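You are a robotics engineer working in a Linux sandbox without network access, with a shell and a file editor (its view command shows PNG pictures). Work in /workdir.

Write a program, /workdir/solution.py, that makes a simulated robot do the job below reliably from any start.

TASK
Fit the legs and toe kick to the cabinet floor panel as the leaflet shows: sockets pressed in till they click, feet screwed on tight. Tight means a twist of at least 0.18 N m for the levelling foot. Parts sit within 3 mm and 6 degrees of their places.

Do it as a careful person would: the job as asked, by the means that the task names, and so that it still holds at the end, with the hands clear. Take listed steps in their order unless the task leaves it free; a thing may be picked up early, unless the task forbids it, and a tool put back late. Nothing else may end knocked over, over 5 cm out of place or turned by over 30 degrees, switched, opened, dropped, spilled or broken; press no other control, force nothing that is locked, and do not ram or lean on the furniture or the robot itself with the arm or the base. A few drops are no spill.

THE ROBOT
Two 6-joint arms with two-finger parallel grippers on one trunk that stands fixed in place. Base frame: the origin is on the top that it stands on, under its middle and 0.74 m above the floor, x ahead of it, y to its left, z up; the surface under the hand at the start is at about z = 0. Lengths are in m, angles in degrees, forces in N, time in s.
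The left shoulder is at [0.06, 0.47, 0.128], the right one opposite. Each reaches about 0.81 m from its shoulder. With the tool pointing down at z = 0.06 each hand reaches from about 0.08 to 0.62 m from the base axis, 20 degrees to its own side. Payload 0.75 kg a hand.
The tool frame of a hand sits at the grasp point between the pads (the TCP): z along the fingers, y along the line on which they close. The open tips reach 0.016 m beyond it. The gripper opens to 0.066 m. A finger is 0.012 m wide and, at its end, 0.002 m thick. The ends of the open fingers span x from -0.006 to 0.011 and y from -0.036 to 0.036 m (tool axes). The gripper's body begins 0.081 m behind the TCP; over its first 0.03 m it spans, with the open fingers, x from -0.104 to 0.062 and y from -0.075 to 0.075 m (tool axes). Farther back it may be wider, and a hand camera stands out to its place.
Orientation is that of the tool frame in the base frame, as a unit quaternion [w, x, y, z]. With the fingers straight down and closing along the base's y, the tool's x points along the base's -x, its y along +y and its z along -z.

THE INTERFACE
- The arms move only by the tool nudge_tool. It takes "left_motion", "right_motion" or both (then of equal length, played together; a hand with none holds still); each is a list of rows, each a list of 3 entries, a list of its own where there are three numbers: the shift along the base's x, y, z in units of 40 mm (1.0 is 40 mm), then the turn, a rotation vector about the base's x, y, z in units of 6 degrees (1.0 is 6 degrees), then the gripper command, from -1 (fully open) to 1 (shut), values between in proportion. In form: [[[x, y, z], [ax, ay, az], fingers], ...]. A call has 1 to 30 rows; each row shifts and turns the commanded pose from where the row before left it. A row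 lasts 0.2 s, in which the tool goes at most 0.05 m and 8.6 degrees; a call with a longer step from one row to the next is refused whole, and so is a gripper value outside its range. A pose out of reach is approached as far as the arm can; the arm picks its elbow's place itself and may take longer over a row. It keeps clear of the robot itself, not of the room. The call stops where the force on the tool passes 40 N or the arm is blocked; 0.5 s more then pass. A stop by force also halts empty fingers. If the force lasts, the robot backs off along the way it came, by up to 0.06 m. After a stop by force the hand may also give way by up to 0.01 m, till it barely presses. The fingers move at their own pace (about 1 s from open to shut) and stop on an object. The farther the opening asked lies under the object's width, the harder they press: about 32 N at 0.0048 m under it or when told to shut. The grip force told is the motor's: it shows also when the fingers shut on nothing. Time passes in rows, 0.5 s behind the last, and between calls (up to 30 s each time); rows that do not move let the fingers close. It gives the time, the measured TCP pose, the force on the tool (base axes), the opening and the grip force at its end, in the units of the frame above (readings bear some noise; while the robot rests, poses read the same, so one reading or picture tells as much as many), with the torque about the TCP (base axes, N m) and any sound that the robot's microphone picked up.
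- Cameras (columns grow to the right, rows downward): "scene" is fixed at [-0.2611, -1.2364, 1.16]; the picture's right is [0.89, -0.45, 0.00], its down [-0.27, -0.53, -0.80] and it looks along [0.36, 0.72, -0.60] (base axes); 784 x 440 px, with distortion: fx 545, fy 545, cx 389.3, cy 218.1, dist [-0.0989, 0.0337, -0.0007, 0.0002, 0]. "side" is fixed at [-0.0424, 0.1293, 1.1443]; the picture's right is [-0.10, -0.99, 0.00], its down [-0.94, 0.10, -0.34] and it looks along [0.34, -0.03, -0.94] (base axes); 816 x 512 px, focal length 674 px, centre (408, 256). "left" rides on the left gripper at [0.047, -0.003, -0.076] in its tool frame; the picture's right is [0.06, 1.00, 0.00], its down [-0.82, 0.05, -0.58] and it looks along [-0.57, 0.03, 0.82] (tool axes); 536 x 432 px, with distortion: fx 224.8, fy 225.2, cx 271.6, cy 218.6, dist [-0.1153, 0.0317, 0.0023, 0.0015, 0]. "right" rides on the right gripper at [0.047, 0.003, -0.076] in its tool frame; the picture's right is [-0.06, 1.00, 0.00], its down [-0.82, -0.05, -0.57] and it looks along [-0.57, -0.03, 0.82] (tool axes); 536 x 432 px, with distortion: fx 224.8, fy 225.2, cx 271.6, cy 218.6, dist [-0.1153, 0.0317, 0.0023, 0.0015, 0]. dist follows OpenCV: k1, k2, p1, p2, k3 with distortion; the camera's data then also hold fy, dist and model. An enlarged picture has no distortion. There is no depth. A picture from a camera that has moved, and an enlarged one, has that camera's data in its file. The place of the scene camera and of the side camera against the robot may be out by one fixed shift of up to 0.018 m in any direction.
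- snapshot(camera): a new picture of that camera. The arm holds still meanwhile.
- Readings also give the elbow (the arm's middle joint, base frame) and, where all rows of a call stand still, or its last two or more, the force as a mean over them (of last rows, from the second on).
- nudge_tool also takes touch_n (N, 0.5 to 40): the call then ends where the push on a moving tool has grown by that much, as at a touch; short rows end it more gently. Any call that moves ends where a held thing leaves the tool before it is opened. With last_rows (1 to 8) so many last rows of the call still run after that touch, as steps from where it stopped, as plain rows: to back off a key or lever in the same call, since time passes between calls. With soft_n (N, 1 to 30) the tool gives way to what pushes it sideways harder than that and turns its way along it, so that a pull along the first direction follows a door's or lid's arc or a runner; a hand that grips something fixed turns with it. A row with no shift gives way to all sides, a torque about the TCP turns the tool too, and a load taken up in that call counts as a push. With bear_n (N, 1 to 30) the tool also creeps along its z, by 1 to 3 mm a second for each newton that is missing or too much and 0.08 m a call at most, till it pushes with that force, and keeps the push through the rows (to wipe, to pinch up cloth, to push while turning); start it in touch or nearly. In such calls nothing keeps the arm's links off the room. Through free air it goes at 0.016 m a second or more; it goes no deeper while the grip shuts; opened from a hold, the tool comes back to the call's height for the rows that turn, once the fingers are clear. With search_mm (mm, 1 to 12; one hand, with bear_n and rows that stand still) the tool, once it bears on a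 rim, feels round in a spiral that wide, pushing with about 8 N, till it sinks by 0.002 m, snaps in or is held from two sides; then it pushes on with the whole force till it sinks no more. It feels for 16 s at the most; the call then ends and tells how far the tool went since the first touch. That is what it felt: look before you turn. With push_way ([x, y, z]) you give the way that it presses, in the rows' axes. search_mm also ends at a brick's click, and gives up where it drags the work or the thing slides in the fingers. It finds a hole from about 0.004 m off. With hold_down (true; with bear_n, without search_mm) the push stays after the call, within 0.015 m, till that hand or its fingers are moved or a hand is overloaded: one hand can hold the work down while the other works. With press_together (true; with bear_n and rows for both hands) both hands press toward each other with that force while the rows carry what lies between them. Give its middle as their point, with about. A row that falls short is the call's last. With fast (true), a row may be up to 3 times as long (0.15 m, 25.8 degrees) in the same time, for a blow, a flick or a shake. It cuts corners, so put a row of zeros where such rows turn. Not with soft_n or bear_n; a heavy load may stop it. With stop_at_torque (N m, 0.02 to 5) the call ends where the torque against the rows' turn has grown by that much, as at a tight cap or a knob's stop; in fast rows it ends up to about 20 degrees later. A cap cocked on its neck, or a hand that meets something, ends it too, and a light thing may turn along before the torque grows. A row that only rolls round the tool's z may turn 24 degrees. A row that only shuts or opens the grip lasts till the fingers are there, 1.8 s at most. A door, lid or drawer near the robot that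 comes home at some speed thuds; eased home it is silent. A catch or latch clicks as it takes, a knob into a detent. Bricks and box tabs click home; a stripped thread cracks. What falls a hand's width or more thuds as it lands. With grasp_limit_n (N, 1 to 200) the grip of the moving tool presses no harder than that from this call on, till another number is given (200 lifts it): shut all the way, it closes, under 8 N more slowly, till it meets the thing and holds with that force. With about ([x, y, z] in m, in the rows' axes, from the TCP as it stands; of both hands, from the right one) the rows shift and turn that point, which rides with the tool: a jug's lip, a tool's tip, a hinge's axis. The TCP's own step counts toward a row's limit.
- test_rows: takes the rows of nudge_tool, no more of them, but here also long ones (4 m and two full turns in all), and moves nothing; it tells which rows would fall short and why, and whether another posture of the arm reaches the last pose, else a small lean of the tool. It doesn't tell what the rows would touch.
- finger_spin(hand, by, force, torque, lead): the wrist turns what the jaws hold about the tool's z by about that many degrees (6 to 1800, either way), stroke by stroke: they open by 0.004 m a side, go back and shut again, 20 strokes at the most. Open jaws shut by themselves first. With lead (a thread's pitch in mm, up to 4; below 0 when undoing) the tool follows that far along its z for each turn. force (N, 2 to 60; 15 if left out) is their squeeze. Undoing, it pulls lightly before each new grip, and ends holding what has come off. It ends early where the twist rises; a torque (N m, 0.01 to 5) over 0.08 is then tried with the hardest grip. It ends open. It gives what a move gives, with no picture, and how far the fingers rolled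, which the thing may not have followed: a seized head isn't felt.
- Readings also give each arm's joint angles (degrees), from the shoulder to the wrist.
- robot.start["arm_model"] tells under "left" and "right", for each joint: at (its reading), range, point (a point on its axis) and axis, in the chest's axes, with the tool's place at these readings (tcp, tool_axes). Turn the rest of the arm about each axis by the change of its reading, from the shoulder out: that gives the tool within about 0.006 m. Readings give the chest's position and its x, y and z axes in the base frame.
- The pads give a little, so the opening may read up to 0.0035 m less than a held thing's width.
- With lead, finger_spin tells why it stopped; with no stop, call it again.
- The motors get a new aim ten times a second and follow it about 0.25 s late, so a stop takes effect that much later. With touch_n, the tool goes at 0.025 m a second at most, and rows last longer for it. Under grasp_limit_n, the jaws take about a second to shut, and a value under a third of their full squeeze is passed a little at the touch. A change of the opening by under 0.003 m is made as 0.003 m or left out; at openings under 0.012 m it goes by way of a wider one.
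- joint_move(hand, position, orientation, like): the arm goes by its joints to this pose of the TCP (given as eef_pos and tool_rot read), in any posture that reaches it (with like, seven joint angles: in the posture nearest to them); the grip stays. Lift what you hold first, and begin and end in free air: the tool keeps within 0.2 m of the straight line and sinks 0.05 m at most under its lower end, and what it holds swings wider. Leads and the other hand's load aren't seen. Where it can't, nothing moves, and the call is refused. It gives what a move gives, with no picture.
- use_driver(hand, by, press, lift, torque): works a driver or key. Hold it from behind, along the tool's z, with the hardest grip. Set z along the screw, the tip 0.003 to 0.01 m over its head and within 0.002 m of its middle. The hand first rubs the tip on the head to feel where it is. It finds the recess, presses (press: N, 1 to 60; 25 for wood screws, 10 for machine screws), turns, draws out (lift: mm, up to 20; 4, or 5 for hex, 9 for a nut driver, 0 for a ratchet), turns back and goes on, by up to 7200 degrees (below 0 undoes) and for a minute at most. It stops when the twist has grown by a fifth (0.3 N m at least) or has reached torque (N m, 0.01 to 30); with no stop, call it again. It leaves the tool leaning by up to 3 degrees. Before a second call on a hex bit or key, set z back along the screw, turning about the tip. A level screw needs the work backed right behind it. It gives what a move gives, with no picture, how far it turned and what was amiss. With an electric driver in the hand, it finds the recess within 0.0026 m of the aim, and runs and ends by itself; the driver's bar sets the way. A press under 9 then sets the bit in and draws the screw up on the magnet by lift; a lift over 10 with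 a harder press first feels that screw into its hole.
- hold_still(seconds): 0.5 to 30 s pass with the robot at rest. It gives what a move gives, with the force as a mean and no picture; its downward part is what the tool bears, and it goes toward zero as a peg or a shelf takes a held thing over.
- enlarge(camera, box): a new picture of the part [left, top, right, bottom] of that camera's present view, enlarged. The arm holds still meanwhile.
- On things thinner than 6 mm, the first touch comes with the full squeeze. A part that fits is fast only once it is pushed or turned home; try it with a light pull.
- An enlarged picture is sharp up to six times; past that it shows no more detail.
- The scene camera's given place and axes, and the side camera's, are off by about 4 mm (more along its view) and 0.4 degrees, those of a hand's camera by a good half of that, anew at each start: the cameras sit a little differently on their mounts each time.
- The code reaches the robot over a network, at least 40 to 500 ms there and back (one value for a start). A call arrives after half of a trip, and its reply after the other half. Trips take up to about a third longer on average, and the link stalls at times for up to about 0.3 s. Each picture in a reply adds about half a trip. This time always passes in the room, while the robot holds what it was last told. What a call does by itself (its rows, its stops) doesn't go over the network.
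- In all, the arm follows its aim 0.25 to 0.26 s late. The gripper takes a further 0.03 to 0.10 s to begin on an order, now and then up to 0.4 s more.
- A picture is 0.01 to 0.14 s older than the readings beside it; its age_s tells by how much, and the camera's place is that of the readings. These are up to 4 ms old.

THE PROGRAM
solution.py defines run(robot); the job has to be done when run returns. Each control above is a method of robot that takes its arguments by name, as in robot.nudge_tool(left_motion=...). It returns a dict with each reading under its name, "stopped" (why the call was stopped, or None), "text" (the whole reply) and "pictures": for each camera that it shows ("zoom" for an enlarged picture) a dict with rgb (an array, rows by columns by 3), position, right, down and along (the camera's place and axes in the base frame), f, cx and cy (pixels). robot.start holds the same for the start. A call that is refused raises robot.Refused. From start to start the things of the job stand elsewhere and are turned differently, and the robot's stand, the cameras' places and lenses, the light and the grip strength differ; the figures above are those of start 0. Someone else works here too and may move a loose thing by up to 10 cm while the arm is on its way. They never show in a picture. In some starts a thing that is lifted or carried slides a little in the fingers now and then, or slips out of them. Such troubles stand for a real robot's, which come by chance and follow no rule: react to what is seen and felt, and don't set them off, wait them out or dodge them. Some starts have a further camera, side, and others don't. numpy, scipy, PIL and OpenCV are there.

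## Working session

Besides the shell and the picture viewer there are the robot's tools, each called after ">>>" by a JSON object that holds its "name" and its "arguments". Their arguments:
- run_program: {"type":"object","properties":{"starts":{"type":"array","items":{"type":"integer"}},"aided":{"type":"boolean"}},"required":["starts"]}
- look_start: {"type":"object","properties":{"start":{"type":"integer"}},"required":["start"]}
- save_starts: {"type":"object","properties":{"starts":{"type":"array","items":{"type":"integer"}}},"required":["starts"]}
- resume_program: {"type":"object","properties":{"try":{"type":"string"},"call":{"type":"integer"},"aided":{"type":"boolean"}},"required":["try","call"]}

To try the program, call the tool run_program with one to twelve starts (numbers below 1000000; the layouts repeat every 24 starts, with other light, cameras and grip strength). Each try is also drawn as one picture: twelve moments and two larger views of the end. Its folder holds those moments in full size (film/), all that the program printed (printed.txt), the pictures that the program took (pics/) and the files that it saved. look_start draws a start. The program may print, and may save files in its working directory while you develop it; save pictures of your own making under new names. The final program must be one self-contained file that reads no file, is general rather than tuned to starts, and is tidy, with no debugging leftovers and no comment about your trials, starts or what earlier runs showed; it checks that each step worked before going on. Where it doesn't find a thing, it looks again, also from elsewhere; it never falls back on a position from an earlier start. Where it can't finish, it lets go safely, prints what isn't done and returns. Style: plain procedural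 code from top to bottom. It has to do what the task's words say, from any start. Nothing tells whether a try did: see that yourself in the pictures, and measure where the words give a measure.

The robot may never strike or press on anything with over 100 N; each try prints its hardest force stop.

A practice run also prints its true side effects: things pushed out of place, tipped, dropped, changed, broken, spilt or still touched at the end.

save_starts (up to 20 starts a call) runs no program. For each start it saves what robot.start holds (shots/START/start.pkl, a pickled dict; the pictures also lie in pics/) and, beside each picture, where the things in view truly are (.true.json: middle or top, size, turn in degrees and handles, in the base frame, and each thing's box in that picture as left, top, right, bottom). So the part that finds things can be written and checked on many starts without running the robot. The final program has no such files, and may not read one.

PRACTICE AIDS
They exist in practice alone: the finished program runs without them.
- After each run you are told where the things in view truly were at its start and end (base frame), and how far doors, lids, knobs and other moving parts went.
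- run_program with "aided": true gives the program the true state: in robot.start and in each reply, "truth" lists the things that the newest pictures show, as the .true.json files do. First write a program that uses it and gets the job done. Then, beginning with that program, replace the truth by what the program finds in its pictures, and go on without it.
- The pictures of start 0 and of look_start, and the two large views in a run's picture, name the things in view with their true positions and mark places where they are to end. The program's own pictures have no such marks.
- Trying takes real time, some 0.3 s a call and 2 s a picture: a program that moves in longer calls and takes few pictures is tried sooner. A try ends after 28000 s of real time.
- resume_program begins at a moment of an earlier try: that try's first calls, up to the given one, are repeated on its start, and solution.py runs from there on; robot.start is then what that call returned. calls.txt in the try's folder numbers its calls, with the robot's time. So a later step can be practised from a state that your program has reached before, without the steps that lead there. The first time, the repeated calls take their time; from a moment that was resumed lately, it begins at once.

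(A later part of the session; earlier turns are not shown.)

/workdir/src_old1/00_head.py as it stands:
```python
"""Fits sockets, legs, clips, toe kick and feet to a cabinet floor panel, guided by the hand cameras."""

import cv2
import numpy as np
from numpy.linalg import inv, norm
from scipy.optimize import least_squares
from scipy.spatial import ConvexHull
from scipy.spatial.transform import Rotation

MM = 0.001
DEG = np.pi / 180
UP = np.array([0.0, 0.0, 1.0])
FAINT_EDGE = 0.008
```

```bash
cd /workdir; ls; wc -l src/*.py dev/*.py; cat build.py; cat dev/h.py dev/m.py
```

```text
an1.pkl
an1.py
an2.py
an3.py
an4.py
an5.py
an6.py
an7.py
build.py
c1.py
c2.py
c3.py
dev
dims.py
ed.py
k1.py
k2.py
k3.py
k4.py
keepviews
kin0.py
kin1.py
lay.py
lg.py
lib.py
mont.py
off.py
pics
pl.py
plot.py
pm.py
resume.txt
runs
shots
solution.py
src
src_old1
st1.py
start0
t1.py
t2.py
t3.pkl
t3.py
t4.py
truth.py
v
   15 src/00_head.py
   58 src/10_geometry.py
   64 src/20_shapes.py
  123 src/30_parts.py
  119 src/40_fit.py
  239 src/50_arm.py
   99 src/60_search.py
   67 src/62_find.py
   53 src/65_calib.py
  180 src/70_plan.py
  173 src/75_survey.py
  331 src/80_handle.py
   63 src/90_main.py
   28 dev/collect.py
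   25 dev/e1.py
   63 dev/e2.py
   16 dev/e3.py
   24 dev/e4.py
   20 dev/e5.py
   15 dev/e6.py
   36 dev/e7.py
   23 dev/e8.py
    9 dev/e9.py
   64 dev/h.py
    9 dev/m.py
 1916 total
import glob,sys,re
s=''.join(open(f).read() for f in sorted(glob.glob('/workdir/src/*.py')))
if sys.argv[1:]==['final']:
    s=''.join(l for l in s.splitlines(True) if not l.rstrip().endswith('#dbg'))
else:
    for f in sys.argv[1:]: s+='\n\n'+open(f).read()
compile(s,'solution.py','exec')
open('/workdir/solution.py','w').write(s)
import pickle,os,time,sys
np.set_printoptions(suppress=True,linewidth=200,precision=2)
U6=np.array([MM]*3+[DEG]*3)
class Spy:
    def __init__(s,robot,n=0): s.r=robot; s.start=robot.start; s.n=n; s.t=robot.start.get('time',0); s.Refused=robot.Refused; s.truth=robot.start.get('truth'); s.last=robot.start
    def __getattr__(s,k):
        f=getattr(s.r,k)
        def g(**kw):
            r=f(**kw); s.n+=1; s.t=r.get('time',s.t)
            if 'time' in r: s.last=r
            if r.get('truth'): s.truth=r['truth']
            o={a:b for a,b in kw.items() if not a.endswith('_motion') and a not in('box','camera','push_way')}
            extra=[l for l in r['text'].split('\n') if not l.startswith(('left_','right_','time','chest')) and 'joints allow' not in l] if k!='enlarge' else []
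            if r.get('stopped') or any('heard' in l.lower() for l in extra): log('  call',k,o,'|',' '.join(extra)[:700])
            return r
        return g
SPY=None
def log(*a):
    with open('log.txt','a') as f: print(f'[{SPY.n} {SPY.t:.0f}]',*a,file=f)
def slim(v): return {k:x for k,x in v.items() if k not in('slopes','looks','arm')}|{'name':v['arm']['name']}
MOVES=[]
def checkpoint(world,tag=''):
    pickle.dump(MOVES,open('moves.pkl','wb'))
    pickle.dump(world,open(f'ck{SPY.n}.pkl','wb')); log('checkpoint',tag)
def begin(robot):
    global SPY
    if 'arm_model' in robot.start and robot.start['time']==0: SPY=Spy(robot); return SPY,None
    run,n=open('/workdir/resume.txt').read().split()[:2]; SPY=Spy(robot,int(n))
    w=pickle.load(open(f'/workdir/runs/{run}/ck{n}.pkl','rb')); w.setdefault('snags',[])
    for a in w['arms']: a.setdefault('clicked',False)
    return SPY,w
def overlay(v,items,sc=1,gamma=.7):
    im=(255*(v['rgb'][:,:,::-1]/255.)**gamma).astype(np.uint8); im=cv2.resize(im,None,fx=sc,fy=sc,interpolation=cv2.INTER_CUBIC)
    for it in items:
        m,T=it[:2]; col=it[2] if len(it)>2 else (0,255,0)
        for u in project(v,apply(T,visible_edges(v,m,T,it[3] if len(it)>3 else ())[:,:3]))[0]: cv2.circle(im,tuple(np.round(((u+.5)*sc-.5)*8).astype(int)),6,col,-1,cv2.LINE_AA,3)
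    return im
def tpose(t):
    T=pose([*t['centre'][:2],t['foot_top_z'][0]],t['yaw']*DEG)
    if t['name'].endswith('clip'): T=T@pose([0,-.0125,0])
    if t['name'].endswith('board'): T=T@pose([0,.01,0])
    return t['name'].split()[-1],T
def rel(a,b): return difference(a,b)/U6
def truth_near(T,kind):
    c=[tpose(t)[1:]+(t,) for t in SPY.truth or () if t['name'].endswith(kind)]
    if not c: return None
    F,t=min(c,key=lambda x:spacing(x[0],T)); return t['centre'],t['yaw'],t['tilt'],t['foot_top_z']
def save(v,items,tag): cv2.imwrite(f'o{SPY.n:03d}_{tag}.png',overlay(v,items,1,.6))
def surveyed(world,views):
    for th in world['things'][3:]:
        if SPY.start.get('truth'):
            k,T=min([tpose(t) for t in SPY.start['truth']],key=lambda x:spacing(x[1],th['pose'])); log(th['kind'],k,th['pose'][:3,3],difference(th['pose'],T)[:3]/MM)
        else: log(th['kind'],th['pose'][:3,3],round(yaw_of(th['pose'])/DEG))
    if os.path.exists('/workdir/keepviews'): pickle.dump((SPY.start,world,[slim(v) for v in views]),open('z.pkl','wb'))
def save_views(world,views): pickle.dump((world,[slim(v) for v in views]),open(f'views{SPY.n}.pkl','wb'))
_forget=forget
LOST=[0]
def forget(world,thing):
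    LOST[0]+=1; _forget(world,thing)
    if LOST[0]>5: raise SystemError('too many losses')
_aside=put_aside
def put_aside(*a):
    LOST[0]+=1; _aside(*a)
    if LOST[0]>5: raise SystemError('too many losses')
_run=run
def run(robot):
    robot,world=begin(robot)
    if world is None: return _run(robot)
    kinds=list(PARTS)
    for kind in kinds[kinds.index(world['step']):]:
        if not carry_out(robot,world,kind): break
    for arm in world['arms']: park(robot,world,arm)
    log('END',[count_done(world,k) for k in PARTS])
```

```bash
cd /workdir; cat src/00_head.py src/30_parts.py src/50_arm.py
```

```text
"""Fits sockets, legs, clips, toe kick and feet to a cabinet floor panel, guided by the hand cameras."""

from functools import cache

import cv2
import numpy as np
from numpy.linalg import inv, norm
from scipy.optimize import least_squares
from scipy.spatial import ConvexHull
from scipy.spatial.transform import Rotation

MM = 0.001
DEG = np.pi / 180
UP = np.array([0.0, 0.0, 1.0])
FAINT_EDGE = 0.008


# ---------------------------------------------------------------- the things of the job

PANEL_TOP = 18 * MM
SITES = [(-125, 12), (125, 12), (-125, -98), (125, -98)]
HOLES = [(x + dx, y + dy) for x, y in SITES for dx in (-16, 16) for dy in (-16, 16)]
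EYES = [(-125, -19.3), (125, -19.3)]

SHAPES = {
    "panel": shape([block(340, 280, 0, 18)],
                   [edge for hole in HOLES for edge in opening(circle(8.3, 18, hole, 12))], step=5),
    "socket": shape([solid(rectangle(56, 56, 9.5, 6), rectangle(56, 56, 14.5, 6), rectangle(54, 54, 15.5, 5.4)),
                     cylinder(52.6, 15.5, 35)], opening(rectangle(34, 34, 35))),
    "leg": shape([solid(rectangle(24, 24, 0, 1.2), rectangle(30, 30, 3, 3), rectangle(30, 30, 65, 3),
                        rectangle(28, 28, 66, 2.4)), solid(circle(25.7, 66), circle(25.7, 86), circle(23, 88))]),
    "clip": shape([block(40, 40, 0, 14), block(14, 24.5, 0, 7.3, centre=(0, 32.25)),
                   solid(circle(7.8, 7.3, (0, 38), 12), circle(7.8, 24, (0, 38), 12), circle(3, 30, (0, 38), 12))],
                  opening(rectangle(31, 31, 14))),
    "foot": shape([solid(circle(53, 25), circle(53, 35), circle(51, 36)), cylinder(35, 0, 25)]),
    "board": shape([block(340, 16, 0, 92)] + [cylinder(17.8, 38, 53, eye, 16) for eye in EYES]
                   + [block(40, 1.5, 35, 54.5, centre=(x, -8.75)) for x, _ in EYES],
                   [edge for eye in EYES for edge in opening(circle(9.5, 53, eye, 12))], step=3),
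    "leaflet": shape([solid(rectangle(160, 430, 0, centre=(80, 0)), rectangle(10, 430, 270, centre=(150, 0)))], step=20),
    "pole": shape([cylinder(120, 0, 45, sides=12), cylinder(76, 45, 600, sides=12)], step=20),
    "pedestal": shape([cylinder(210, 0, 25, sides=12), cylinder(185, 25, 110, sides=12),
                       cylinder(145, 110, 300, sides=12)], step=20),
}
PARTS = {"socket": 4, "leg": 4, "clip": 2, "board": 1, "foot": 4}

# For each part (mm): the height at which the fingertips hold it, its width there and the opening to come with;
# the headings from which the hand can take it, and how many turns of it look alike.
HANDLING = {
    "socket": {"height": 22, "width": 52, "opening": 66, "headings": range(0, 360, 45), "alike": 4},
    "leg": {"height": 52, "width": 30, "opening": 54, "headings": range(0, 360, 90), "alike": 4},
    "clip": {"height": 6, "width": 40, "opening": 60, "headings": (90, 270), "alike": 1},
    "board": {"height": 70, "width": 16, "opening": 46, "headings": (0, 180), "alike": 1},
    "foot": {"height": 27, "width": 52, "opening": 66, "headings": range(0, 360, 45), "alike": 8},
}

# For each part (mm and N): its height over the panel's top when it is pushed home, how far above that it may first
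# touch, from where on it is guided, how hard it is tried till then and how hard it is pressed at most.
# A foot is screwed on from there.
FITS = {
    "socket": {"seat": -9, "touch": 9, "guided": 7.7, "trial": 11, "force": 33},
    "leg": {"seat": 6, "touch": 20, "guided": 14, "trial": 9, "force": 25},
    "clip": {"seat": 26, "touch": 68, "guided": 43, "trial": 4, "force": 14},
    "board": {"seat": 0, "touch": 17.5, "guided": 9, "trial": 4, "force": 14},
    "foot": {"seat": 81, "touch": 13, "guided": 10, "trial": 4, "force": 8},
}
THREAD_PITCH = 3 * MM
THREAD_LENGTH = 9 * MM

HAND_BODY = [block(54, 152, -104, -73), block(56, 50, -138, -86, centre=(-85, 0)),
             block(26, 26, -100, -72, centre=(52, 0)), block(68, 68, -200, -104)]


def fingers(gap):
    """The two fingers in the tool's frame."""
    inner = gap / MM / 2
    return [solid(rectangle(13, 2, 16, centre=(0, side * (inner + 1))),
                  *(rectangle(60, 28, z, centre=(0, side * (inner + 20))) for z in (-52, -80))) for side in (-1, 1)]


def corners_of(kind, frame):
    return apply(frame, np.concatenate([body["corners"] for body in SHAPES[kind]["solids"]]))


def of_kind(world, kind):
    return [thing for thing in world["things"] if thing["kind"] == kind]


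def all_but(world, *spared):
    return [thing for thing in world["things"] if all(thing is not own for own in spared)]


def distance_to(points, things):
    """For each point about how far it is from the nearest of these things; below zero inside one."""
    nearest = np.full(len(points), np.inf)
    for thing in things:
        local = apply(inv(thing["pose"]), points)
        for body in SHAPES[thing["kind"]]["solids"]:
            nearest = np.minimum(nearest, (local @ body["faces"][:, :3].T + body["faces"][:, 3]).max(axis=1))
    return nearest


def over_panel(world, frame):
    return distance_to([[*frame[:2, 3], PANEL_TOP / 2]], [world["panel"]])[0] < 0


def nearest_turn(kind, frame, like):
    """Of the poses in which a part looks the same, the one that is turned most like another."""
    turn = yaw_of(inv(like) @ frame)
    period = 2 * np.pi / HANDLING[kind]["alike"]
    return frame @ pose(yaw=(0 if kind == "foot" else wrapped(turn, period)) - turn)


def all_turns(kind, frame):
    return [frame @ pose(yaw=turn) for turn in np.linspace(0, 2 * np.pi, HANDLING[kind]["alike"], endpoint=False)]


def seat(world, kind, site):
    """The pose of a part that is pushed home at this site. The first two sites are those of the front legs."""
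    x, y = (0, 69.3) if kind == "board" else SITES[site]
    return world["panel"]["pose"] @ pose([x * MM, y * MM, PANEL_TOP + FITS[kind]["seat"] * MM])


def free_sites(world, kind):
    return [site for site in range(PARTS[kind]) if all(thing["site"] != site for thing in of_kind(world, kind))]


def off_seat(world, thing, site):
    """The shift and turn by which a part is off its seat at this site."""
    return difference(thing["pose"], nearest_turn(thing["kind"], seat(world, thing["kind"], site), thing["pose"]))


def site_of(world, thing, tolerance=5 * MM):
    """The site at which a part has gone in, or None."""
    for site in range(PARTS[thing["kind"]]):
        offset = off_seat(world, thing, site)
        if norm(offset[:2]) < tolerance and offset[2] < FITS[thing["kind"]]["guided"] * MM and norm(offset[3:]) < 8 * DEG:
            return site
    return None


# ---------------------------------------------------------------- the arms

UPPER_ARM = np.array([0.05955, 0.0, 0.3])
FOREARM = 0.3
WRIST_TO_TOOL = 0.1998
LONGEST_REACH = 0.596
JOINT_RANGES = np.array([[-168, 168], [-97, 64], [25, 172], [-100, 100], [12, 119], [-167, 167]]) * DEG
JOINT_PLAY = np.array([0.3, 0.55, 0.38, 0.09, 0.07, 0.2]) * DEG
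JOINT_STIFFNESS = np.array([100, 265, 227, 40, 45, 30])
JOINT_SAG = np.array([0, 2.1, 1.9, 3.0, 3.5, 0]) * DEG
WIDEST_GAP = 66 * MM


def pitch(angle):
    return pose(matrix=rotation([0, angle, 0]))


def forward(arm, joints):
    """The tool's pose at these six joint angles."""
    spin = -arm["side"]
    elbow = pose(arm["shoulder"], spin * joints[0]) @ pitch(joints[1]) @ pose(UPPER_ARM) @ pitch(joints[2])
    wrist = elbow @ pose(FOREARM * UP, spin * joints[3]) @ pitch(joints[4])
    return wrist @ pose(WRIST_TO_TOOL * UP, spin * joints[5])


def levers(arm, joints, point=(0, 0, 0)):
    """How a point of the tool moves with each joint: one row for each."""
    spot = apply(forward(arm, joints), point)
    return np.array([apply(forward(arm, joints + 1e-4 * unit), point) - spot for unit in np.eye(6)]) / 1e-4


def wrist_of(tool):
    return tool[:3, 3] - WRIST_TO_TOOL * tool[:3, 2]


def wrist_angles(arm, joints, orientation):
    """The last three joint angles that, after the first three of these, give the tool this orientation."""
    spin = -arm["side"]
    rest = rotation([0, -joints[1] - joints[2], 0]) @ rotation([0, 0, -spin * joints[0]]) @ orientation
    return [spin * np.arctan2(rest[1, 2], rest[0, 2]), np.arccos(np.clip(rest[2, 2], -1, 1)),
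            spin * np.arctan2(rest[2, 1], -rest[2, 0])]


def inverse(arm, tool):
    """The joint angles for this pose of the tool, elbow up; the arm stretches towards a pose out of reach."""
    x, y, z = wrist_of(tool) - arm["shoulder"]
    upper, kink = norm(UPPER_ARM), np.arctan2(UPPER_ARM[0], UPPER_ARM[2])
    bend = np.arccos(np.clip((x * x + y * y + z * z - upper ** 2 - FOREARM ** 2) / (2 * upper * FOREARM), -1, 1))
    lean = np.arctan2(np.hypot(x, y), z) - np.arctan2(FOREARM * np.sin(bend), upper + FOREARM * np.cos(bend))
    joints = [-arm["side"] * np.arctan2(y, x), lean - kink, bend + kink]
    return np.r_[joints, wrist_angles(arm, joints, tool[:3, :3])]


def stretch_of(arm, tool):
    return norm(wrist_of(tool) - arm["shoulder"])


def in_reach(arm, tool):
    if stretch_of(arm, tool) > LONGEST_REACH:
        return False
    joints = inverse(arm, tool)
    return np.all((joints > JOINT_RANGES[:, 0]) & (joints < JOINT_RANGES[:, 1]))


def tool_down(position, yaw):
    """Fingers straight down, with the camera looking along the heading yaw."""
    return pose(position, yaw) @ pitch(np.pi)


def camera_pose(picture):
    axes = np.c_[picture["right"], picture["down"], picture["along"]]
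    return pose(picture["position"], matrix=Rotation.from_matrix(axes).as_matrix())


def tool_reading(reply, name):
    turn = Rotation.from_quat(np.roll(reply[name + "_tool_rot"], -1))
    return pose(reply[name + "_eef_pos"], matrix=turn.as_matrix())


def make_arm(start, name, side):
    """An arm's state. The true joint angles are the readings plus the offsets, found by calibration."""
    lens = start["pictures"][name]
    mount = inv(tool_reading(start, name)) @ camera_pose(lens)
    shoulder = np.array([0.06, 0.47 * side, 0.128])
    arm = {"name": name, "side": side, "given_shoulder": shoulder, "shoulder": shoulder, "given_mount": mount,
           "mount": mount, "offsets": np.zeros(6), "play": np.zeros(6), "opening": WIDEST_GAP, "load": None,
           "clicked": False, "lens": lens}
    note_readings(arm, start)
    return arm


def note_readings(arm, reply):
    """Take the joint angles from a reply, and refine them by the tool's position, which reads more finely."""
    name, nominal = arm["name"], arm | {"shoulder": arm["given_shoulder"]}
    joints = np.delete(reply[name + "_joint angles"], 2) * DEG
    slopes, miss = levers(nominal, joints), reply[name + "_eef_pos"] - forward(nominal, joints)[:3, 3]
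    arm["readings"] = joints + slopes @ np.linalg.solve(slopes.T @ slopes + 0.15 ** 2 * np.eye(3), miss)
    arm["gap"] = reply[name + "_finger_gap"]


def joints_of(arm):
    return arm["readings"] + arm["offsets"]


def tool_of(arm):
    return forward(arm, joints_of(arm))


def command_for(arm, readings, play):
    """The commanded pose at which the joints rest at these readings: ahead by their play, and above by their sag."""
    return forward(arm, readings + play + JOINT_SAG * levers(arm, readings, -0.11 * UP)[:, 2])


def row(arm, step=np.zeros(6)):
    fingers = 1 - 2 * arm["opening"] / WIDEST_GAP
    return [(step[:3] / (40 * MM)).tolist(), (step[3:] / (6 * DEG)).tolist(), float(fingers)]


def nudge(robot, arm, rows, **options):
    reply = robot.nudge_tool(**{arm["name"] + "_motion": rows}, **options)
    note_readings(arm, reply)
    arm["clicked"] |= "snap" in reply["text"]
    if reply["stopped"]:
        arm["play"] = np.zeros(6)
    return reply


def rows_along(arm, path, pace=1.0):
    """Rows that lead through these joint angles. Each joint is led ahead by its play, so that it follows at once."""
    rows, joints = [], joints_of(arm)
    command = command_for(arm, arm["readings"], arm["play"])
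    for goal in path:
        whole = difference(forward(arm, goal), forward(arm, joints))
        count = int(max(norm(whole[:3]) / (36 * MM), np.abs(goal - joints).max() / (8.2 * DEG)) / pace) + 1
        moving = np.abs(goal - joints) > np.maximum(JOINT_PLAY / 8, 0.02 * DEG)
        arm["play"] = np.where(moving, np.sign(goal - joints) * JOINT_PLAY, arm["play"])
        for between in np.linspace(joints, goal, count + 1)[1:]:
            following = command_for(arm, between - arm["offsets"], arm["play"])
            step = difference(following, command)
            parts = int(max(norm(step[:3]) / (49 * MM), norm(step[3:]) / (8.5 * DEG)) / max(pace, 1)) + 1
            rows += [row(arm, step / parts)] * parts
            command = following
        joints = goal
    return rows


def move(robot, arm, path, pace=1.0, rest=1, **options):
    """Lead the arm through a list of joint angles. Gives the last reply, which tells whether it was stopped."""
    if pace > 1:
        options["fast"] = True
    small = (np.abs(path[-1] - joints_of(arm)) < 1.5 * DEG) | [True, False, False, False, False, False]
    q0, p0 = joints_of(arm), arm["play"]  #dbg
    rows = rows_along(arm, path, pace) + [row(arm)] * rest
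    for first in range(0, len(rows), 30):
        reply = nudge(robot, arm, rows[first:first + 30], **options)
        if reply["stopped"]:
            return reply
    MOVES.append((SPY.n, arm["name"], q0, p0, list(path), arm["play"], joints_of(arm), reply[arm["name"] + "_ft_force"], arm["load"] is not None))  #dbg
    arm["play"] = np.clip(arm["play"] + small * (path[-1] - joints_of(arm)), -JOINT_PLAY, JOINT_PLAY)
    return reply


def line(arm, start, goal):
    """Joint angles along the straight line from one pose of the tool to another."""
    step = difference(goal, start)
    count = int(max(norm(step[:3]) / (18 * MM), norm(step[3:]) / (6 * DEG))) + 1
    return [inverse(arm, displaced(start, step * share)) for share in np.linspace(0, 1, count + 1)[1:]]


def go_straight(robot, arm, goal, rest=1):
    """Tells whether the tool got there unhindered."""
    return not move(robot, arm, line(arm, tool_of(arm), goal), 0.6, rest)["stopped"]


def swung(arm, joints, goal, point):
    """These joint angles with the wrist, which has the least play, swung so that a point of the tool is where the goal
    has it. Also gives the angle of that swing."""
    spot = apply(goal, point)
    planned, actual = wrist_of(goal) - spot, wrist_of(forward(arm, joints)) - spot
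    swing = np.cross(planned, actual) / norm(planned) / norm(actual)
    return np.r_[joints[:3], wrist_angles(arm, joints, rotation(swing) @ goal[:3, :3])], norm(swing)


def settle(robot, arm, goal, point, tolerance):
    """Bring the tool to the goal so that a point that rides with it is within the tolerance, seen from above."""
    for _ in range(6):
        tool = tool_of(arm)
        miss, turn = apply(goal, point) - apply(tool, point), difference(goal, tool)[3:]
        log('    settle', miss / MM, turn / DEG, arm["play"] / DEG)  #dbg
        level = abs(miss[2]) < 2 * MM
        log('    short:', [l for l in SPY.last["text"].split("\n") if 'joints allow' in l or 'short' in l]) if norm(miss) > 12 * MM else None  #dbg
        if norm(miss) > 12 * MM or level and norm(miss[:2]) < tolerance and norm(turn[:2]) < 1.2 * DEG and abs(turn[2]) < 0.6 * DEG:
            break
        joints, swing = swung(arm, joints_of(arm), goal, point)
        if move(robot, arm, [joints if level and swing < 0.9 * DEG else inverse(arm, goal)], rest=2)["stopped"]:
            return False
    return norm(apply(goal, point) - apply(tool_of(arm), point)) < 4 * MM


def urge(robot, arm, change):
    """Change the motors' aims by these angles. What the joints don't follow stays in their play, as a push."""
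    aim = arm["readings"] + arm["play"]
    step = difference(*(command_for(arm, arm["readings"], arm["play"] + more) for more in (change, 0)))
    parts = int(max(norm(step[:3]) / (20 * MM), norm(step[3:]) / (4 * DEG))) + 1
    reply = nudge(robot, arm, [row(arm, step / parts)] * parts + [row(arm)] * 2)
    if not reply["stopped"]:
        arm["play"] = aim + change - arm["readings"]
    return reply


def set_fingers(robot, arm, opening):
    arm["opening"] = opening
    return nudge(robot, arm, [row(arm)])


def look(robot, arm, around=None):
    """A view from the arm's camera: all of it, or enlarged round some points of the base frame."""
    lens = arm["lens"]
    size = np.array(lens["rgb"].shape[1::-1])
    low, high = np.zeros(2), size
    if around is not None:
        local = apply(inv(tool_of(arm) @ arm["mount"]), around)
        flat = np.clip(local[:, :2] / np.maximum(local[:, 2:], 0.01), -1.5, 1.5)
        pixels = flat * (1 + lens["dist"][0] * np.minimum(np.sum(flat ** 2, axis=1), 1))[:, None] * lens["f"]
        half = size * np.clip(np.max(np.ptp(pixels, axis=0) / size) / 2 + 0.04, 0.1, 0.5)
        middle = np.clip((pixels.min(axis=0) + pixels.max(axis=0)) / 2 + [lens["cx"], lens["cy"]], half, size - half)
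        low, high = middle - half, middle + half
    picture = robot.enlarge(camera=arm["name"], box=[int(edge) for edge in (*low, *high)])["pictures"]["zoom"]
    arm["readings"] = inverse(arm | {"shoulder": arm["given_shoulder"]}, camera_pose(picture) @ inv(arm["given_mount"]))
    return aligned(make_view(picture) | {"arm": arm, "readings": arm["readings"], "fingers": fingers(arm["gap"])})


def aligned(view):
    """The view with its camera and the fingers in it placed by the arm's present calibration."""
    arm = view["arm"]
    tool = forward(arm, view["readings"] + arm["offsets"])
    return view | {"camera": tool @ arm["mount"], "blockers": [(view["fingers"], tool, 2 * MM)]}
```

```bash
cd /workdir; cat src/80_handle.py src/90_main.py
```

```text
# ---------------------------------------------------------------- taking and letting go

def clear_of(thing, tool):
    """The pose of the tool, raised till its fingers are above the part."""
    top = corners_of(thing["kind"], thing["pose"])[:, 2].max()
    return raised(tool, top + 22 * MM - apply(tool, FINGERTIP * UP)[2])


def view_of(robot, world, arm, thing):
    """An enlarged view of a part, with the parts round it marked as hiding it."""
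    view = look(robot, arm, corners_of(thing["kind"], thing["pose"]))
    return view | {"blockers": view["blockers"] + blockers_near(world, thing["pose"], thing)}


def gripping(arm, thing):
    return abs(arm["gap"] - (HANDLING[thing["kind"]]["width"] - 1) * MM) < 3 * MM


def approach(robot, world, arm, thing, grasp):
    """Look at a part from above and bring the open fingers down round it. Tells whether they are there."""
    kind = thing["kind"]
    arm["opening"] = HANDLING[kind]["opening"] * MM
    if not travel(robot, world, arm, drawn_in(arm, clear_of(thing, thing["pose"] @ grasp))):
        return False
    view = view_of(robot, world, arm, thing)
    frame, quality = examine([view], kind, thing["pose"])
    log('  seen', kind, round(quality, 2), rel(nearest_turn(kind, frame, thing["pose"]), thing["pose"]))  #dbg
    save(view, [(SHAPES[kind], frame)], 'seen') if quality < 0.85 else None  #dbg
    if quality < LEAST_QUALITY or abs(yaw_of(inv(thing["pose"]) @ nearest_turn(kind, frame, thing["pose"]))) > 50 * DEG:
        return False
    thing["pose"] = levelled(nearest_turn(kind, frame, thing["pose"]))
    goal = thing["pose"] @ grasp
    above = drawn_in(arm, clear_of(thing, goal))
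    offset = difference(above, tool_of(arm))
    if norm(offset[:2]) > 4 * MM or norm(offset[3:]) > 5 * DEG:
        go_straight(robot, arm, above)
    return go_straight(robot, arm, goal) and settle(robot, arm, goal, FINGERTIP * UP, 1.2 * MM)


def take(robot, world, arm, thing, grasp):
    """Grip a part. Tells whether it is in the hand; if not, it has to be found anew."""
    if approach(robot, world, arm, thing, grasp):
        set_fingers(robot, arm, 0)
        log('  gap', round(arm["gap"] / MM, 1), rel(tool_of(arm), thing["pose"] @ grasp))  #dbg
        if gripping(arm, thing):
            arm["load"], thing["hold"] = thing, inv(tool_of(arm)) @ thing["pose"]
            return True
        set_fingers(robot, arm, WIDEST_GAP)
    world["snags"].append((arm["name"], thing["pose"] @ grasp))
    forget(world, thing)
    return False


def check_load(robot, world, arm):
    """Measure how the part sits in the hand, where it may have slid. Tells whether it was found there."""
    thing = arm["load"]
    kind, thing["pose"] = thing["kind"], tool_of(arm) @ thing["hold"]
    view, tool = view_of(robot, world, arm, thing), tool_of(arm)
    fits = [fit([view], SHAPES[kind], tool @ thing["hold"], [3 * MM] * 3 + [2 * DEG] * 3, 4 * MM)]
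    if fits[0][1] < 0.9 * USUAL_SHARE[kind]:
        fits += [fit([view], SHAPES[kind], turned(tool @ thing["hold"], turn * DEG * tool[:3, 1], apply(tool, FINGERTIP * UP)),
                     [6 * MM] * 3 + [6 * DEG] * 3, 10 * MM) for turn in (0, 12, -12, 25, -25)]
    frame, share, _ = max(fits, key=lambda result: result[1] + 0.05 * (result is fits[0]))
    log('  load', round(share / USUAL_SHARE[kind], 2), rel(nearest_turn(kind, frame, tool @ thing["hold"]), tool @ thing["hold"]), round(arm["gap"] / MM, 1))  #dbg
    save(view, [(SHAPES[kind], frame)], 'held') if len(fits) > 1 else None  #dbg
    if share < LEAST_QUALITY * USUAL_SHARE[kind] or not gripping(arm, thing):
        return False
    thing["pose"] = nearest_turn(kind, frame, thing["pose"])
    thing["hold"] = inv(tool) @ thing["pose"]
    return True


def withdraw(robot, world, arm, thing):
    """Open the fingers, rise and look where the part has stayed. Tells whether it was seen there."""
    kind, arm["load"] = thing["kind"], None
    set_fingers(robot, arm, HANDLING[kind]["opening"] * MM)
    go_straight(robot, arm, drawn_in(arm, clear_of(thing, tool_of(arm))), rest=2)
    view = view_of(robot, world, arm, thing)
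    frame, share, _ = fit([view], SHAPES[kind], levelled(thing["pose"]), [3 * MM] * 3 + [DEG, DEG, 3 * DEG], 5 * MM)
    quality = share / USUAL_SHARE[kind]
    if quality < LEAST_QUALITY:
        frame, quality = examine([view], kind, levelled(thing["pose"]))
    log('  left', round(quality, 2), rel(frame, thing["pose"]), truth_near(frame, kind))  #dbg
    save(view, [(SHAPES[kind], frame)], 'left') if quality < 0.8 else None  #dbg
    if quality < LEAST_QUALITY:
        forget(world, thing)
        return False
    thing["pose"], thing["site"] = levelled(frame), None
    if site_of(world, thing, 20 * MM) is not None:
        track_panel(robot, world, arm)
        thing["site"] = site_of(world, thing)
    return True


def let_go(robot, world, arm):
    thing = arm["load"]
    thing["pose"] = tool_of(arm) @ thing["hold"]
    return withdraw(robot, world, arm, thing)


def come_near(robot, world, arm, place, height):
    """Bring the held part roughly to this height over a place and measure there how it sits in the hand."""
    goal = drawn_in(arm, raised(place, height) @ inv(arm["load"]["hold"]))
    return go_straight(robot, arm, goal, rest=2) and check_load(robot, world, arm)


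def hover(robot, arm, place, height):
    """Bring the held part exactly to this height over a place."""
    thing = arm["load"]
    goal = raised(place, height) @ inv(thing["hold"])
    return (in_reach(arm, goal) and go_straight(robot, arm, goal)
            and settle(robot, arm, goal, thing["hold"][:3, 3], 2 * MM) and gripping(arm, thing))


def carry_over(robot, world, arm, place):
    """Take the held part to carrying height over a place. Tells whether it is still in the hand there."""
    thing = arm["load"]
    goal = ascent(arm, place @ inv(thing["hold"]), hand_points(0, thing))[-1]
    return travel(robot, world, arm, goal) and gripping(arm, thing)


def put_down(robot, world, arm, place):
    """Stand the held part on a free spot, or note that it has slipped out."""
    thing = arm["load"]
    if gripping(arm, thing) and carry_over(robot, world, arm, place) and come_near(robot, world, arm, place, 15 * MM):
        hover(robot, arm, place, 5 * MM)
    if gripping(arm, thing):
        go_straight(robot, arm, drawn_in(arm, raised(place, -2 * MM) @ inv(thing["hold"])), rest=2)
        log('  down', rel(tool_of(arm) @ thing["hold"], place))  #dbg
        let_go(robot, world, arm)
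    else:
        thing["pose"], arm["load"] = tool_of(arm) @ thing["hold"], None
        set_fingers(robot, arm, WIDEST_GAP)
        forget(world, thing)
        checkpoint(world, 'dropped')  #dbg


def put_aside(robot, world, arm):
    """Stand the held part on the free spot that is easiest to reach with it."""
    thing = arm["load"]
    grasp = inv(thing["hold"])
    spots = [turn for spot in free_spots(world, thing["kind"])[:60] for turn in all_turns(thing["kind"], spot)]
    spots = sorted(spots, key=lambda spot: strain(arm, spot @ grasp, 20 * MM))[:12] + [thing["origin"]]
    put_down(robot, world, arm, min(spots, key=lambda spot: strain(arm, spot @ grasp, 20 * MM)
                                    + crowding(world, arm, thing, grasp, spot)))


# ---------------------------------------------------------------- pushing parts home

LIGHT_TOUCH = 4
FRICTION_READING = 3
FEELING_ROUND = [np.zeros(2)] * 2 + [0.6 * MM * np.sqrt(k) * rotation(2.4 * k * UP)[:2, 0] for k in range(1, 9)]


def step_down(robot, arm, goal, advance, freedom, force, mode):
    """Aim the held part lower by advance, and have it push straight down where it can't follow.

    goal: the tool's pose at the present height. freedom: the share of the advance that the part is expected to follow.
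    force: what it pushes with now. In the modes "far" and "near" the wrist steers it over the goal, and when near the
    shoulder alone lowers it, which hardly moves it sideways. In the mode "held" the wrist just bears the push.
    """
    joints, point, lower = joints_of(arm), arm["load"]["hold"][:3, 3], raised(goal, -advance * freedom)
    slopes = levers(arm, joints, point)[:, 2]
    give = -slopes / JOINT_STIFFNESS
    change = inverse(arm, lower) - joints
    if mode == "far":
        change += swung(arm, joints, goal, point)[0] - inverse(arm, goal)
    elif mode == "near":
        change = swung(arm, joints - np.eye(6)[1] * advance * freedom / slopes[1], lower, point)[0] - joints
    change += give * advance * (1 - freedom) / (give ** 2 @ JOINT_STIFFNESS)
    bearing = (give * max(force, 0) - arm["play"])[3:]
    change[3:] = change[3:] + bearing if mode == "held" else np.clip(change[3:], bearing - DEG, bearing + DEG)
    return urge(robot, arm, change)


def push_of(arm, reply):
    return reply.get(arm["name"] + "_mean force", reply[arm["name"] + "_ft_force"])[2] - FRICTION_READING


def insert(robot, arm, place):
    """Lead the held part down to its place, step by step, and press it home.

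    Till it is guided it is only set down and tried, and felt round its place. From there on the hand follows it and
    keeps it upright. Gives whether it has gone in and whether it is home, which a socket is only once it has clicked.
    """
    thing = arm["load"]
    hold, rules, arm["clicked"] = thing["hold"], FITS[thing["kind"]], False
    sinking = np.sign(inverse(arm, raised(tool_of(arm), -5 * MM)) - joints_of(arm))
    reply = urge(robot, arm, (sinking * JOINT_PLAY * [0, 1, thing["kind"] != "socket", 0, 0, 0] - arm["play"]) * [1, 1, 1, 0, 0, 0])
    freedom, misses, stalls, stuck, home = 1.0, 0, 0, False, False
    for _ in range(70):
        x, y, z = (tool_of(arm) @ hold)[:3, 3]
        height, force = z - place[2, 3], push_of(arm, reply)
        above = height - rules["guided"] * MM
        if thing["kind"] == "socket":
            home = arm["clicked"]
        else:
            home = height < 1.2 * MM and freedom < 0.2 or height < 2.5 * MM and stalls > 1
        if home or misses == len(FEELING_ROUND) or stalls > 1 or height < -4 * MM or not gripping(arm, thing):
            break
        limit = rules["force"] * (1 + 0.3 * stalls) if above < 0 else 0 if stuck else LIGHT_TOUCH if misses % 3 else rules["trial"]
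        mode = "held" if above < 0 or min(force, limit) > LIGHT_TOUCH else "near" if above < 7 * MM else "far"
        spot = (x, y) if mode == "held" else place[:2, 3] + FEELING_ROUND[misses]
        compliance = levers(arm, joints_of(arm), hold[:3, 3])[:, 2] ** 2 @ (1 / JOINT_STIFFNESS)
        most = max(6 * MM, 5 * compliance) if mode == "held" else 6 * MM if above > 10 * MM and freedom > 0.5 else 3 * MM
        advance = np.clip((limit - force) * compliance * (1 + freedom), -10 * MM if stuck else -3 * MM, most)
        reply = step_down(robot, arm, pose([*spot, z], matrix=place[:3, :3]) @ inv(hold), advance, freedom, force, mode)
        sunk = z - (tool_of(arm) @ hold)[2, 3]
        freedom = np.clip(sunk / max(advance, MM), 0, 1)
        stuck = sunk < 0.4 * MM and limit > 0 and push_of(arm, reply) > limit - 2
        misses += stuck and above > 0
        stalls += stuck and above < 0 or bool(reply["stopped"])
        log('    in', mode, rel(tool_of(arm) @ hold, place), np.array(reply.get(arm["name"] + "_mean force", 0)), arm["play"] / DEG, round(advance / MM, 1))  #dbg
    urge(robot, arm, -arm["play"])
    log('  inserted', thing["kind"], above < 0, home, round(height / MM, 1), 'misses', misses, 'force', round(force))  #dbg
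    return above < 0 and gripping(arm, thing), home or arm["clicked"]


def release(robot, world, arm, home):
    """Let go of a part that has gone in. It is done if it went home and is then seen on its seat."""
    thing = arm["load"]
    if let_go(robot, world, arm) and thing["site"] is not None:
        offset = off_seat(world, thing, thing["site"])
        thing["done"] = home and thing["kind"] != "foot" and offset[2] < 5 * MM
        log('  seated', thing["kind"], thing["site"], thing["done"], offset / U6, truth_near(thing["pose"], 'panel'))  #dbg
        if thing["done"]:
            thing["pose"] = displaced(thing["pose"], -offset)


def fit_part(robot, world, arm, site, like):
    """Carry the held part to a site and put it in, turned much like this pose; failing that, put it aside."""
    def place():
        return nearest_turn(thing["kind"], seat(world, thing["kind"], site), like)

    thing = arm["load"]
    touch = FITS[thing["kind"]]["touch"] * MM
    for _ in range(3):
        if not (carry_over(robot, world, arm, place()) and track_panel(robot, world, arm)
                and come_near(robot, world, arm, place(), touch + 14 * MM)):
            break
        track_panel(robot, world, arm, search=False)
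        if not hover(robot, arm, place(), touch + 4 * MM):
            break
        checkpoint(world, 'over')  #dbg
        gone_in, home = insert(robot, arm, place())
        if gone_in:
            release(robot, world, arm, home)
            return
        if not gripping(arm, thing):
            break
    world["snags"].append((arm["name"], place() @ inv(thing["hold"])))
    log('  failed to fit')  #dbg
    put_aside(robot, world, arm)


def press_again(robot, world, thing):
    """Grip a part that is in its site but not home, and press it once more."""
    cost, *way = plan(world, [thing], [thing["pose"]])
    if cost < np.inf and take(robot, world, way[0], thing, way[2]):
        track_panel(robot, world, way[0], search=False)
        place = nearest_turn(thing["kind"], seat(world, thing["kind"], thing["site"]), thing["pose"])
        release(robot, world, way[0], insert(robot, way[0], place)[1])


# ---------------------------------------------------------------- screwing the feet on

SNUG_TWIST = 0.3
TIGHT_TWIST = 0.65


def twist_of(arm, reply):
    """The torque with which the wrist's last joint turns clockwise; its friction adds some 0.15 N m."""
    return -tool_of(arm)[:3, 2] @ reply[arm["name"] + "_ft_torque"]


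def stroke(robot, arm, path):
    """Turn the gripped foot along these joint angles, slowly once it is snug. Gives the steps made and if it is tight."""
    made, slow = 0, 0
    while made < len(path) - 1:
        if slow:
            goal = joints_of(arm) + (path[made + 1] - path[made]) / 4
            reply = move(robot, arm, [goal], rest=2)
        else:
            reply = move(robot, arm, path[made + 1:], rest=2, stop_at_torque=0.25)
        before, made = made, max(made, int(np.argmin(norm(np.array(path) - joints_of(arm), axis=1))))
        twist = twist_of(arm, reply)
        log('    turn', made, round(twist, 2), slow, np.array(reply[arm["name"] + "_ft_force"]), rel(tool_of(arm), forward(arm, path[made])))  #dbg
        if twist > TIGHT_TWIST:
            return made, True
        slow = 2 if reply["stopped"] or twist > SNUG_TWIST else max(slow - 1, 0)
        if not slow and not reply["stopped"] and before == made == len(path) - 2:
            break
    return made, False


def screw_tight(robot, world, foot):
    """Screw a foot that sits on its stud down, stroke by stroke. It is done once it is tight and seen to be down."""
    way = plan_strokes(world, foot)
    if way is None:
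        return
    arm, grasp, turns = way
    log('strokes', arm["name"], round(tilt_of(grasp) / DEG), len(turns) * 8)  #dbg
    foot["pose"] = pose(foot["pose"][:3, 3], turns[0 if tilt_of(grasp) < DEG else len(turns) // 2])
    if not approach(robot, world, arm, foot, grasp):
        world["snags"].append((arm["name"], foot["pose"] @ grasp))
        forget(world, foot)
        return
    x, y, height = foot["pose"][:3, 3]
    lowest = seat(world, "foot", foot["site"])[2, 3] - THREAD_LENGTH
    turns_made, tight, at = 0.0, False, 0 if tilt_of(grasp) < DEG else len(turns) // 2
    while not tight and turns_made < 2 * np.pi * (THREAD_LENGTH / THREAD_PITCH + 1.5):
        level = [pose([x, y, height], turn) @ grasp for turn in turns]
        if at:
            pace = 3 if tilt_of(grasp) < DEG else 1
            move(robot, arm, [inverse(arm, tool) for tool in level[:at:pace][::-1]], pace, rest=2)
            settle(robot, arm, level[0], FINGERTIP * UP, 1.2 * MM)
        set_fingers(robot, arm, 0)
        log('  regrip', round(arm["gap"] / MM, 1), round(turns_made / DEG), rel(tool_of(arm), level[0]))  #dbg
        if not gripping(arm, foot):
            break
        leads = THREAD_PITCH * (turns[0] - turns) / (2 * np.pi)
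        at, tight = stroke(robot, arm, [inverse(arm, raised(tool, -lead - 1.5 * MM)) for tool, lead in zip(level, leads)])
        turns_made += max(turns[0] - turns[at], 20 * DEG)
        height = max(height - leads[at], lowest)
        set_fingers(robot, arm, WIDEST_GAP)
    foot["pose"] = pose([x, y, height], turns[at])
    if withdraw(robot, world, arm, foot):
        foot["done"] = tight and foot["site"] is not None and off_seat(world, foot, foot["site"])[2] < 3.5 * MM - THREAD_LENGTH
        log('  screwed', tight, round(turns_made / DEG), round((foot["pose"][2, 3] - lowest) / MM, 1), foot["done"], truth_near(foot["pose"], 'panel'))  #dbg


# ---------------------------------------------------------------- the job

def bring(robot, world, loose):
    """Take one of these loose parts to a free site, or to a spot from which it gets there more easily."""
    kind = loose[0]["kind"]
    sites = free_sites(world, kind)
    places = [place for site in sites for place in all_turns(kind, seat(world, kind, site))]
    care = 3 if kind == "socket" else 1
    direct = plan(world, loose, places, care)
    relay = plan_relay(world, loose, places, care) if direct[0] > RELAY_COST + 0.5 else direct
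    if min(direct[0], relay[0]) == np.inf:
        log('no plan', kind)  #dbg
        forget(world, loose[0])
        return
    _, arm, thing, grasp, place = relay if relay[0] < direct[0] else direct
    log('plan', kind, round(direct[0], 1), round(relay[0], 1), arm["name"], round(tilt_of(grasp) / DEG), thing["pose"][:3, 3], place[:3, 3])  #dbg
    if take(robot, world, arm, thing, grasp):
        thing["origin"] = thing["pose"]
        if relay[0] < direct[0]:
            put_down(robot, world, arm, place)
        else:
            fit_part(robot, world, arm, min(sites, key=lambda site: spacing(seat(world, kind, site), place)), place)


def carry_out(robot, world, kind):
    """Do one step of the leaflet: fit all parts of this kind. Tells whether they are all done."""
    world["step"] = kind
    for _ in range(8 + 5 * PARTS[kind]):
        while missing(world) and (world["hints"] or world["sweeps"] < (3 if kind in missing(world) else 1)):
            look_again(robot, world)
        checkpoint(world, 'loop')  #dbg
        undone = [thing for thing in of_kind(world, kind) if not thing["done"]]
        begun = [thing for thing in undone if thing["site"] is not None]
        if not undone:
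            break
        if not begun:
            bring(robot, world, undone)
        elif kind == "foot":
            screw_tight(robot, world, begun[0])
        else:
            press_again(robot, world, begun[0])
    return count_done(world, kind) == PARTS[kind]


def count_done(world, kind):
    return sum(thing["done"] for thing in of_kind(world, kind))


def run(robot):
    world = make_world(robot.start)
    if survey(robot, world):
        for kind in PARTS:
            if not carry_out(robot, world, kind):
                break
    else:
        print("The panel was not found.")
    for arm in world["arms"]:
        park(robot, world, arm)
    for kind, total in PARTS.items():
        if count_done(world, kind) < total:
            print(f"Not done: {total - count_done(world, kind)} of {total} of the part '{kind}'.")
```

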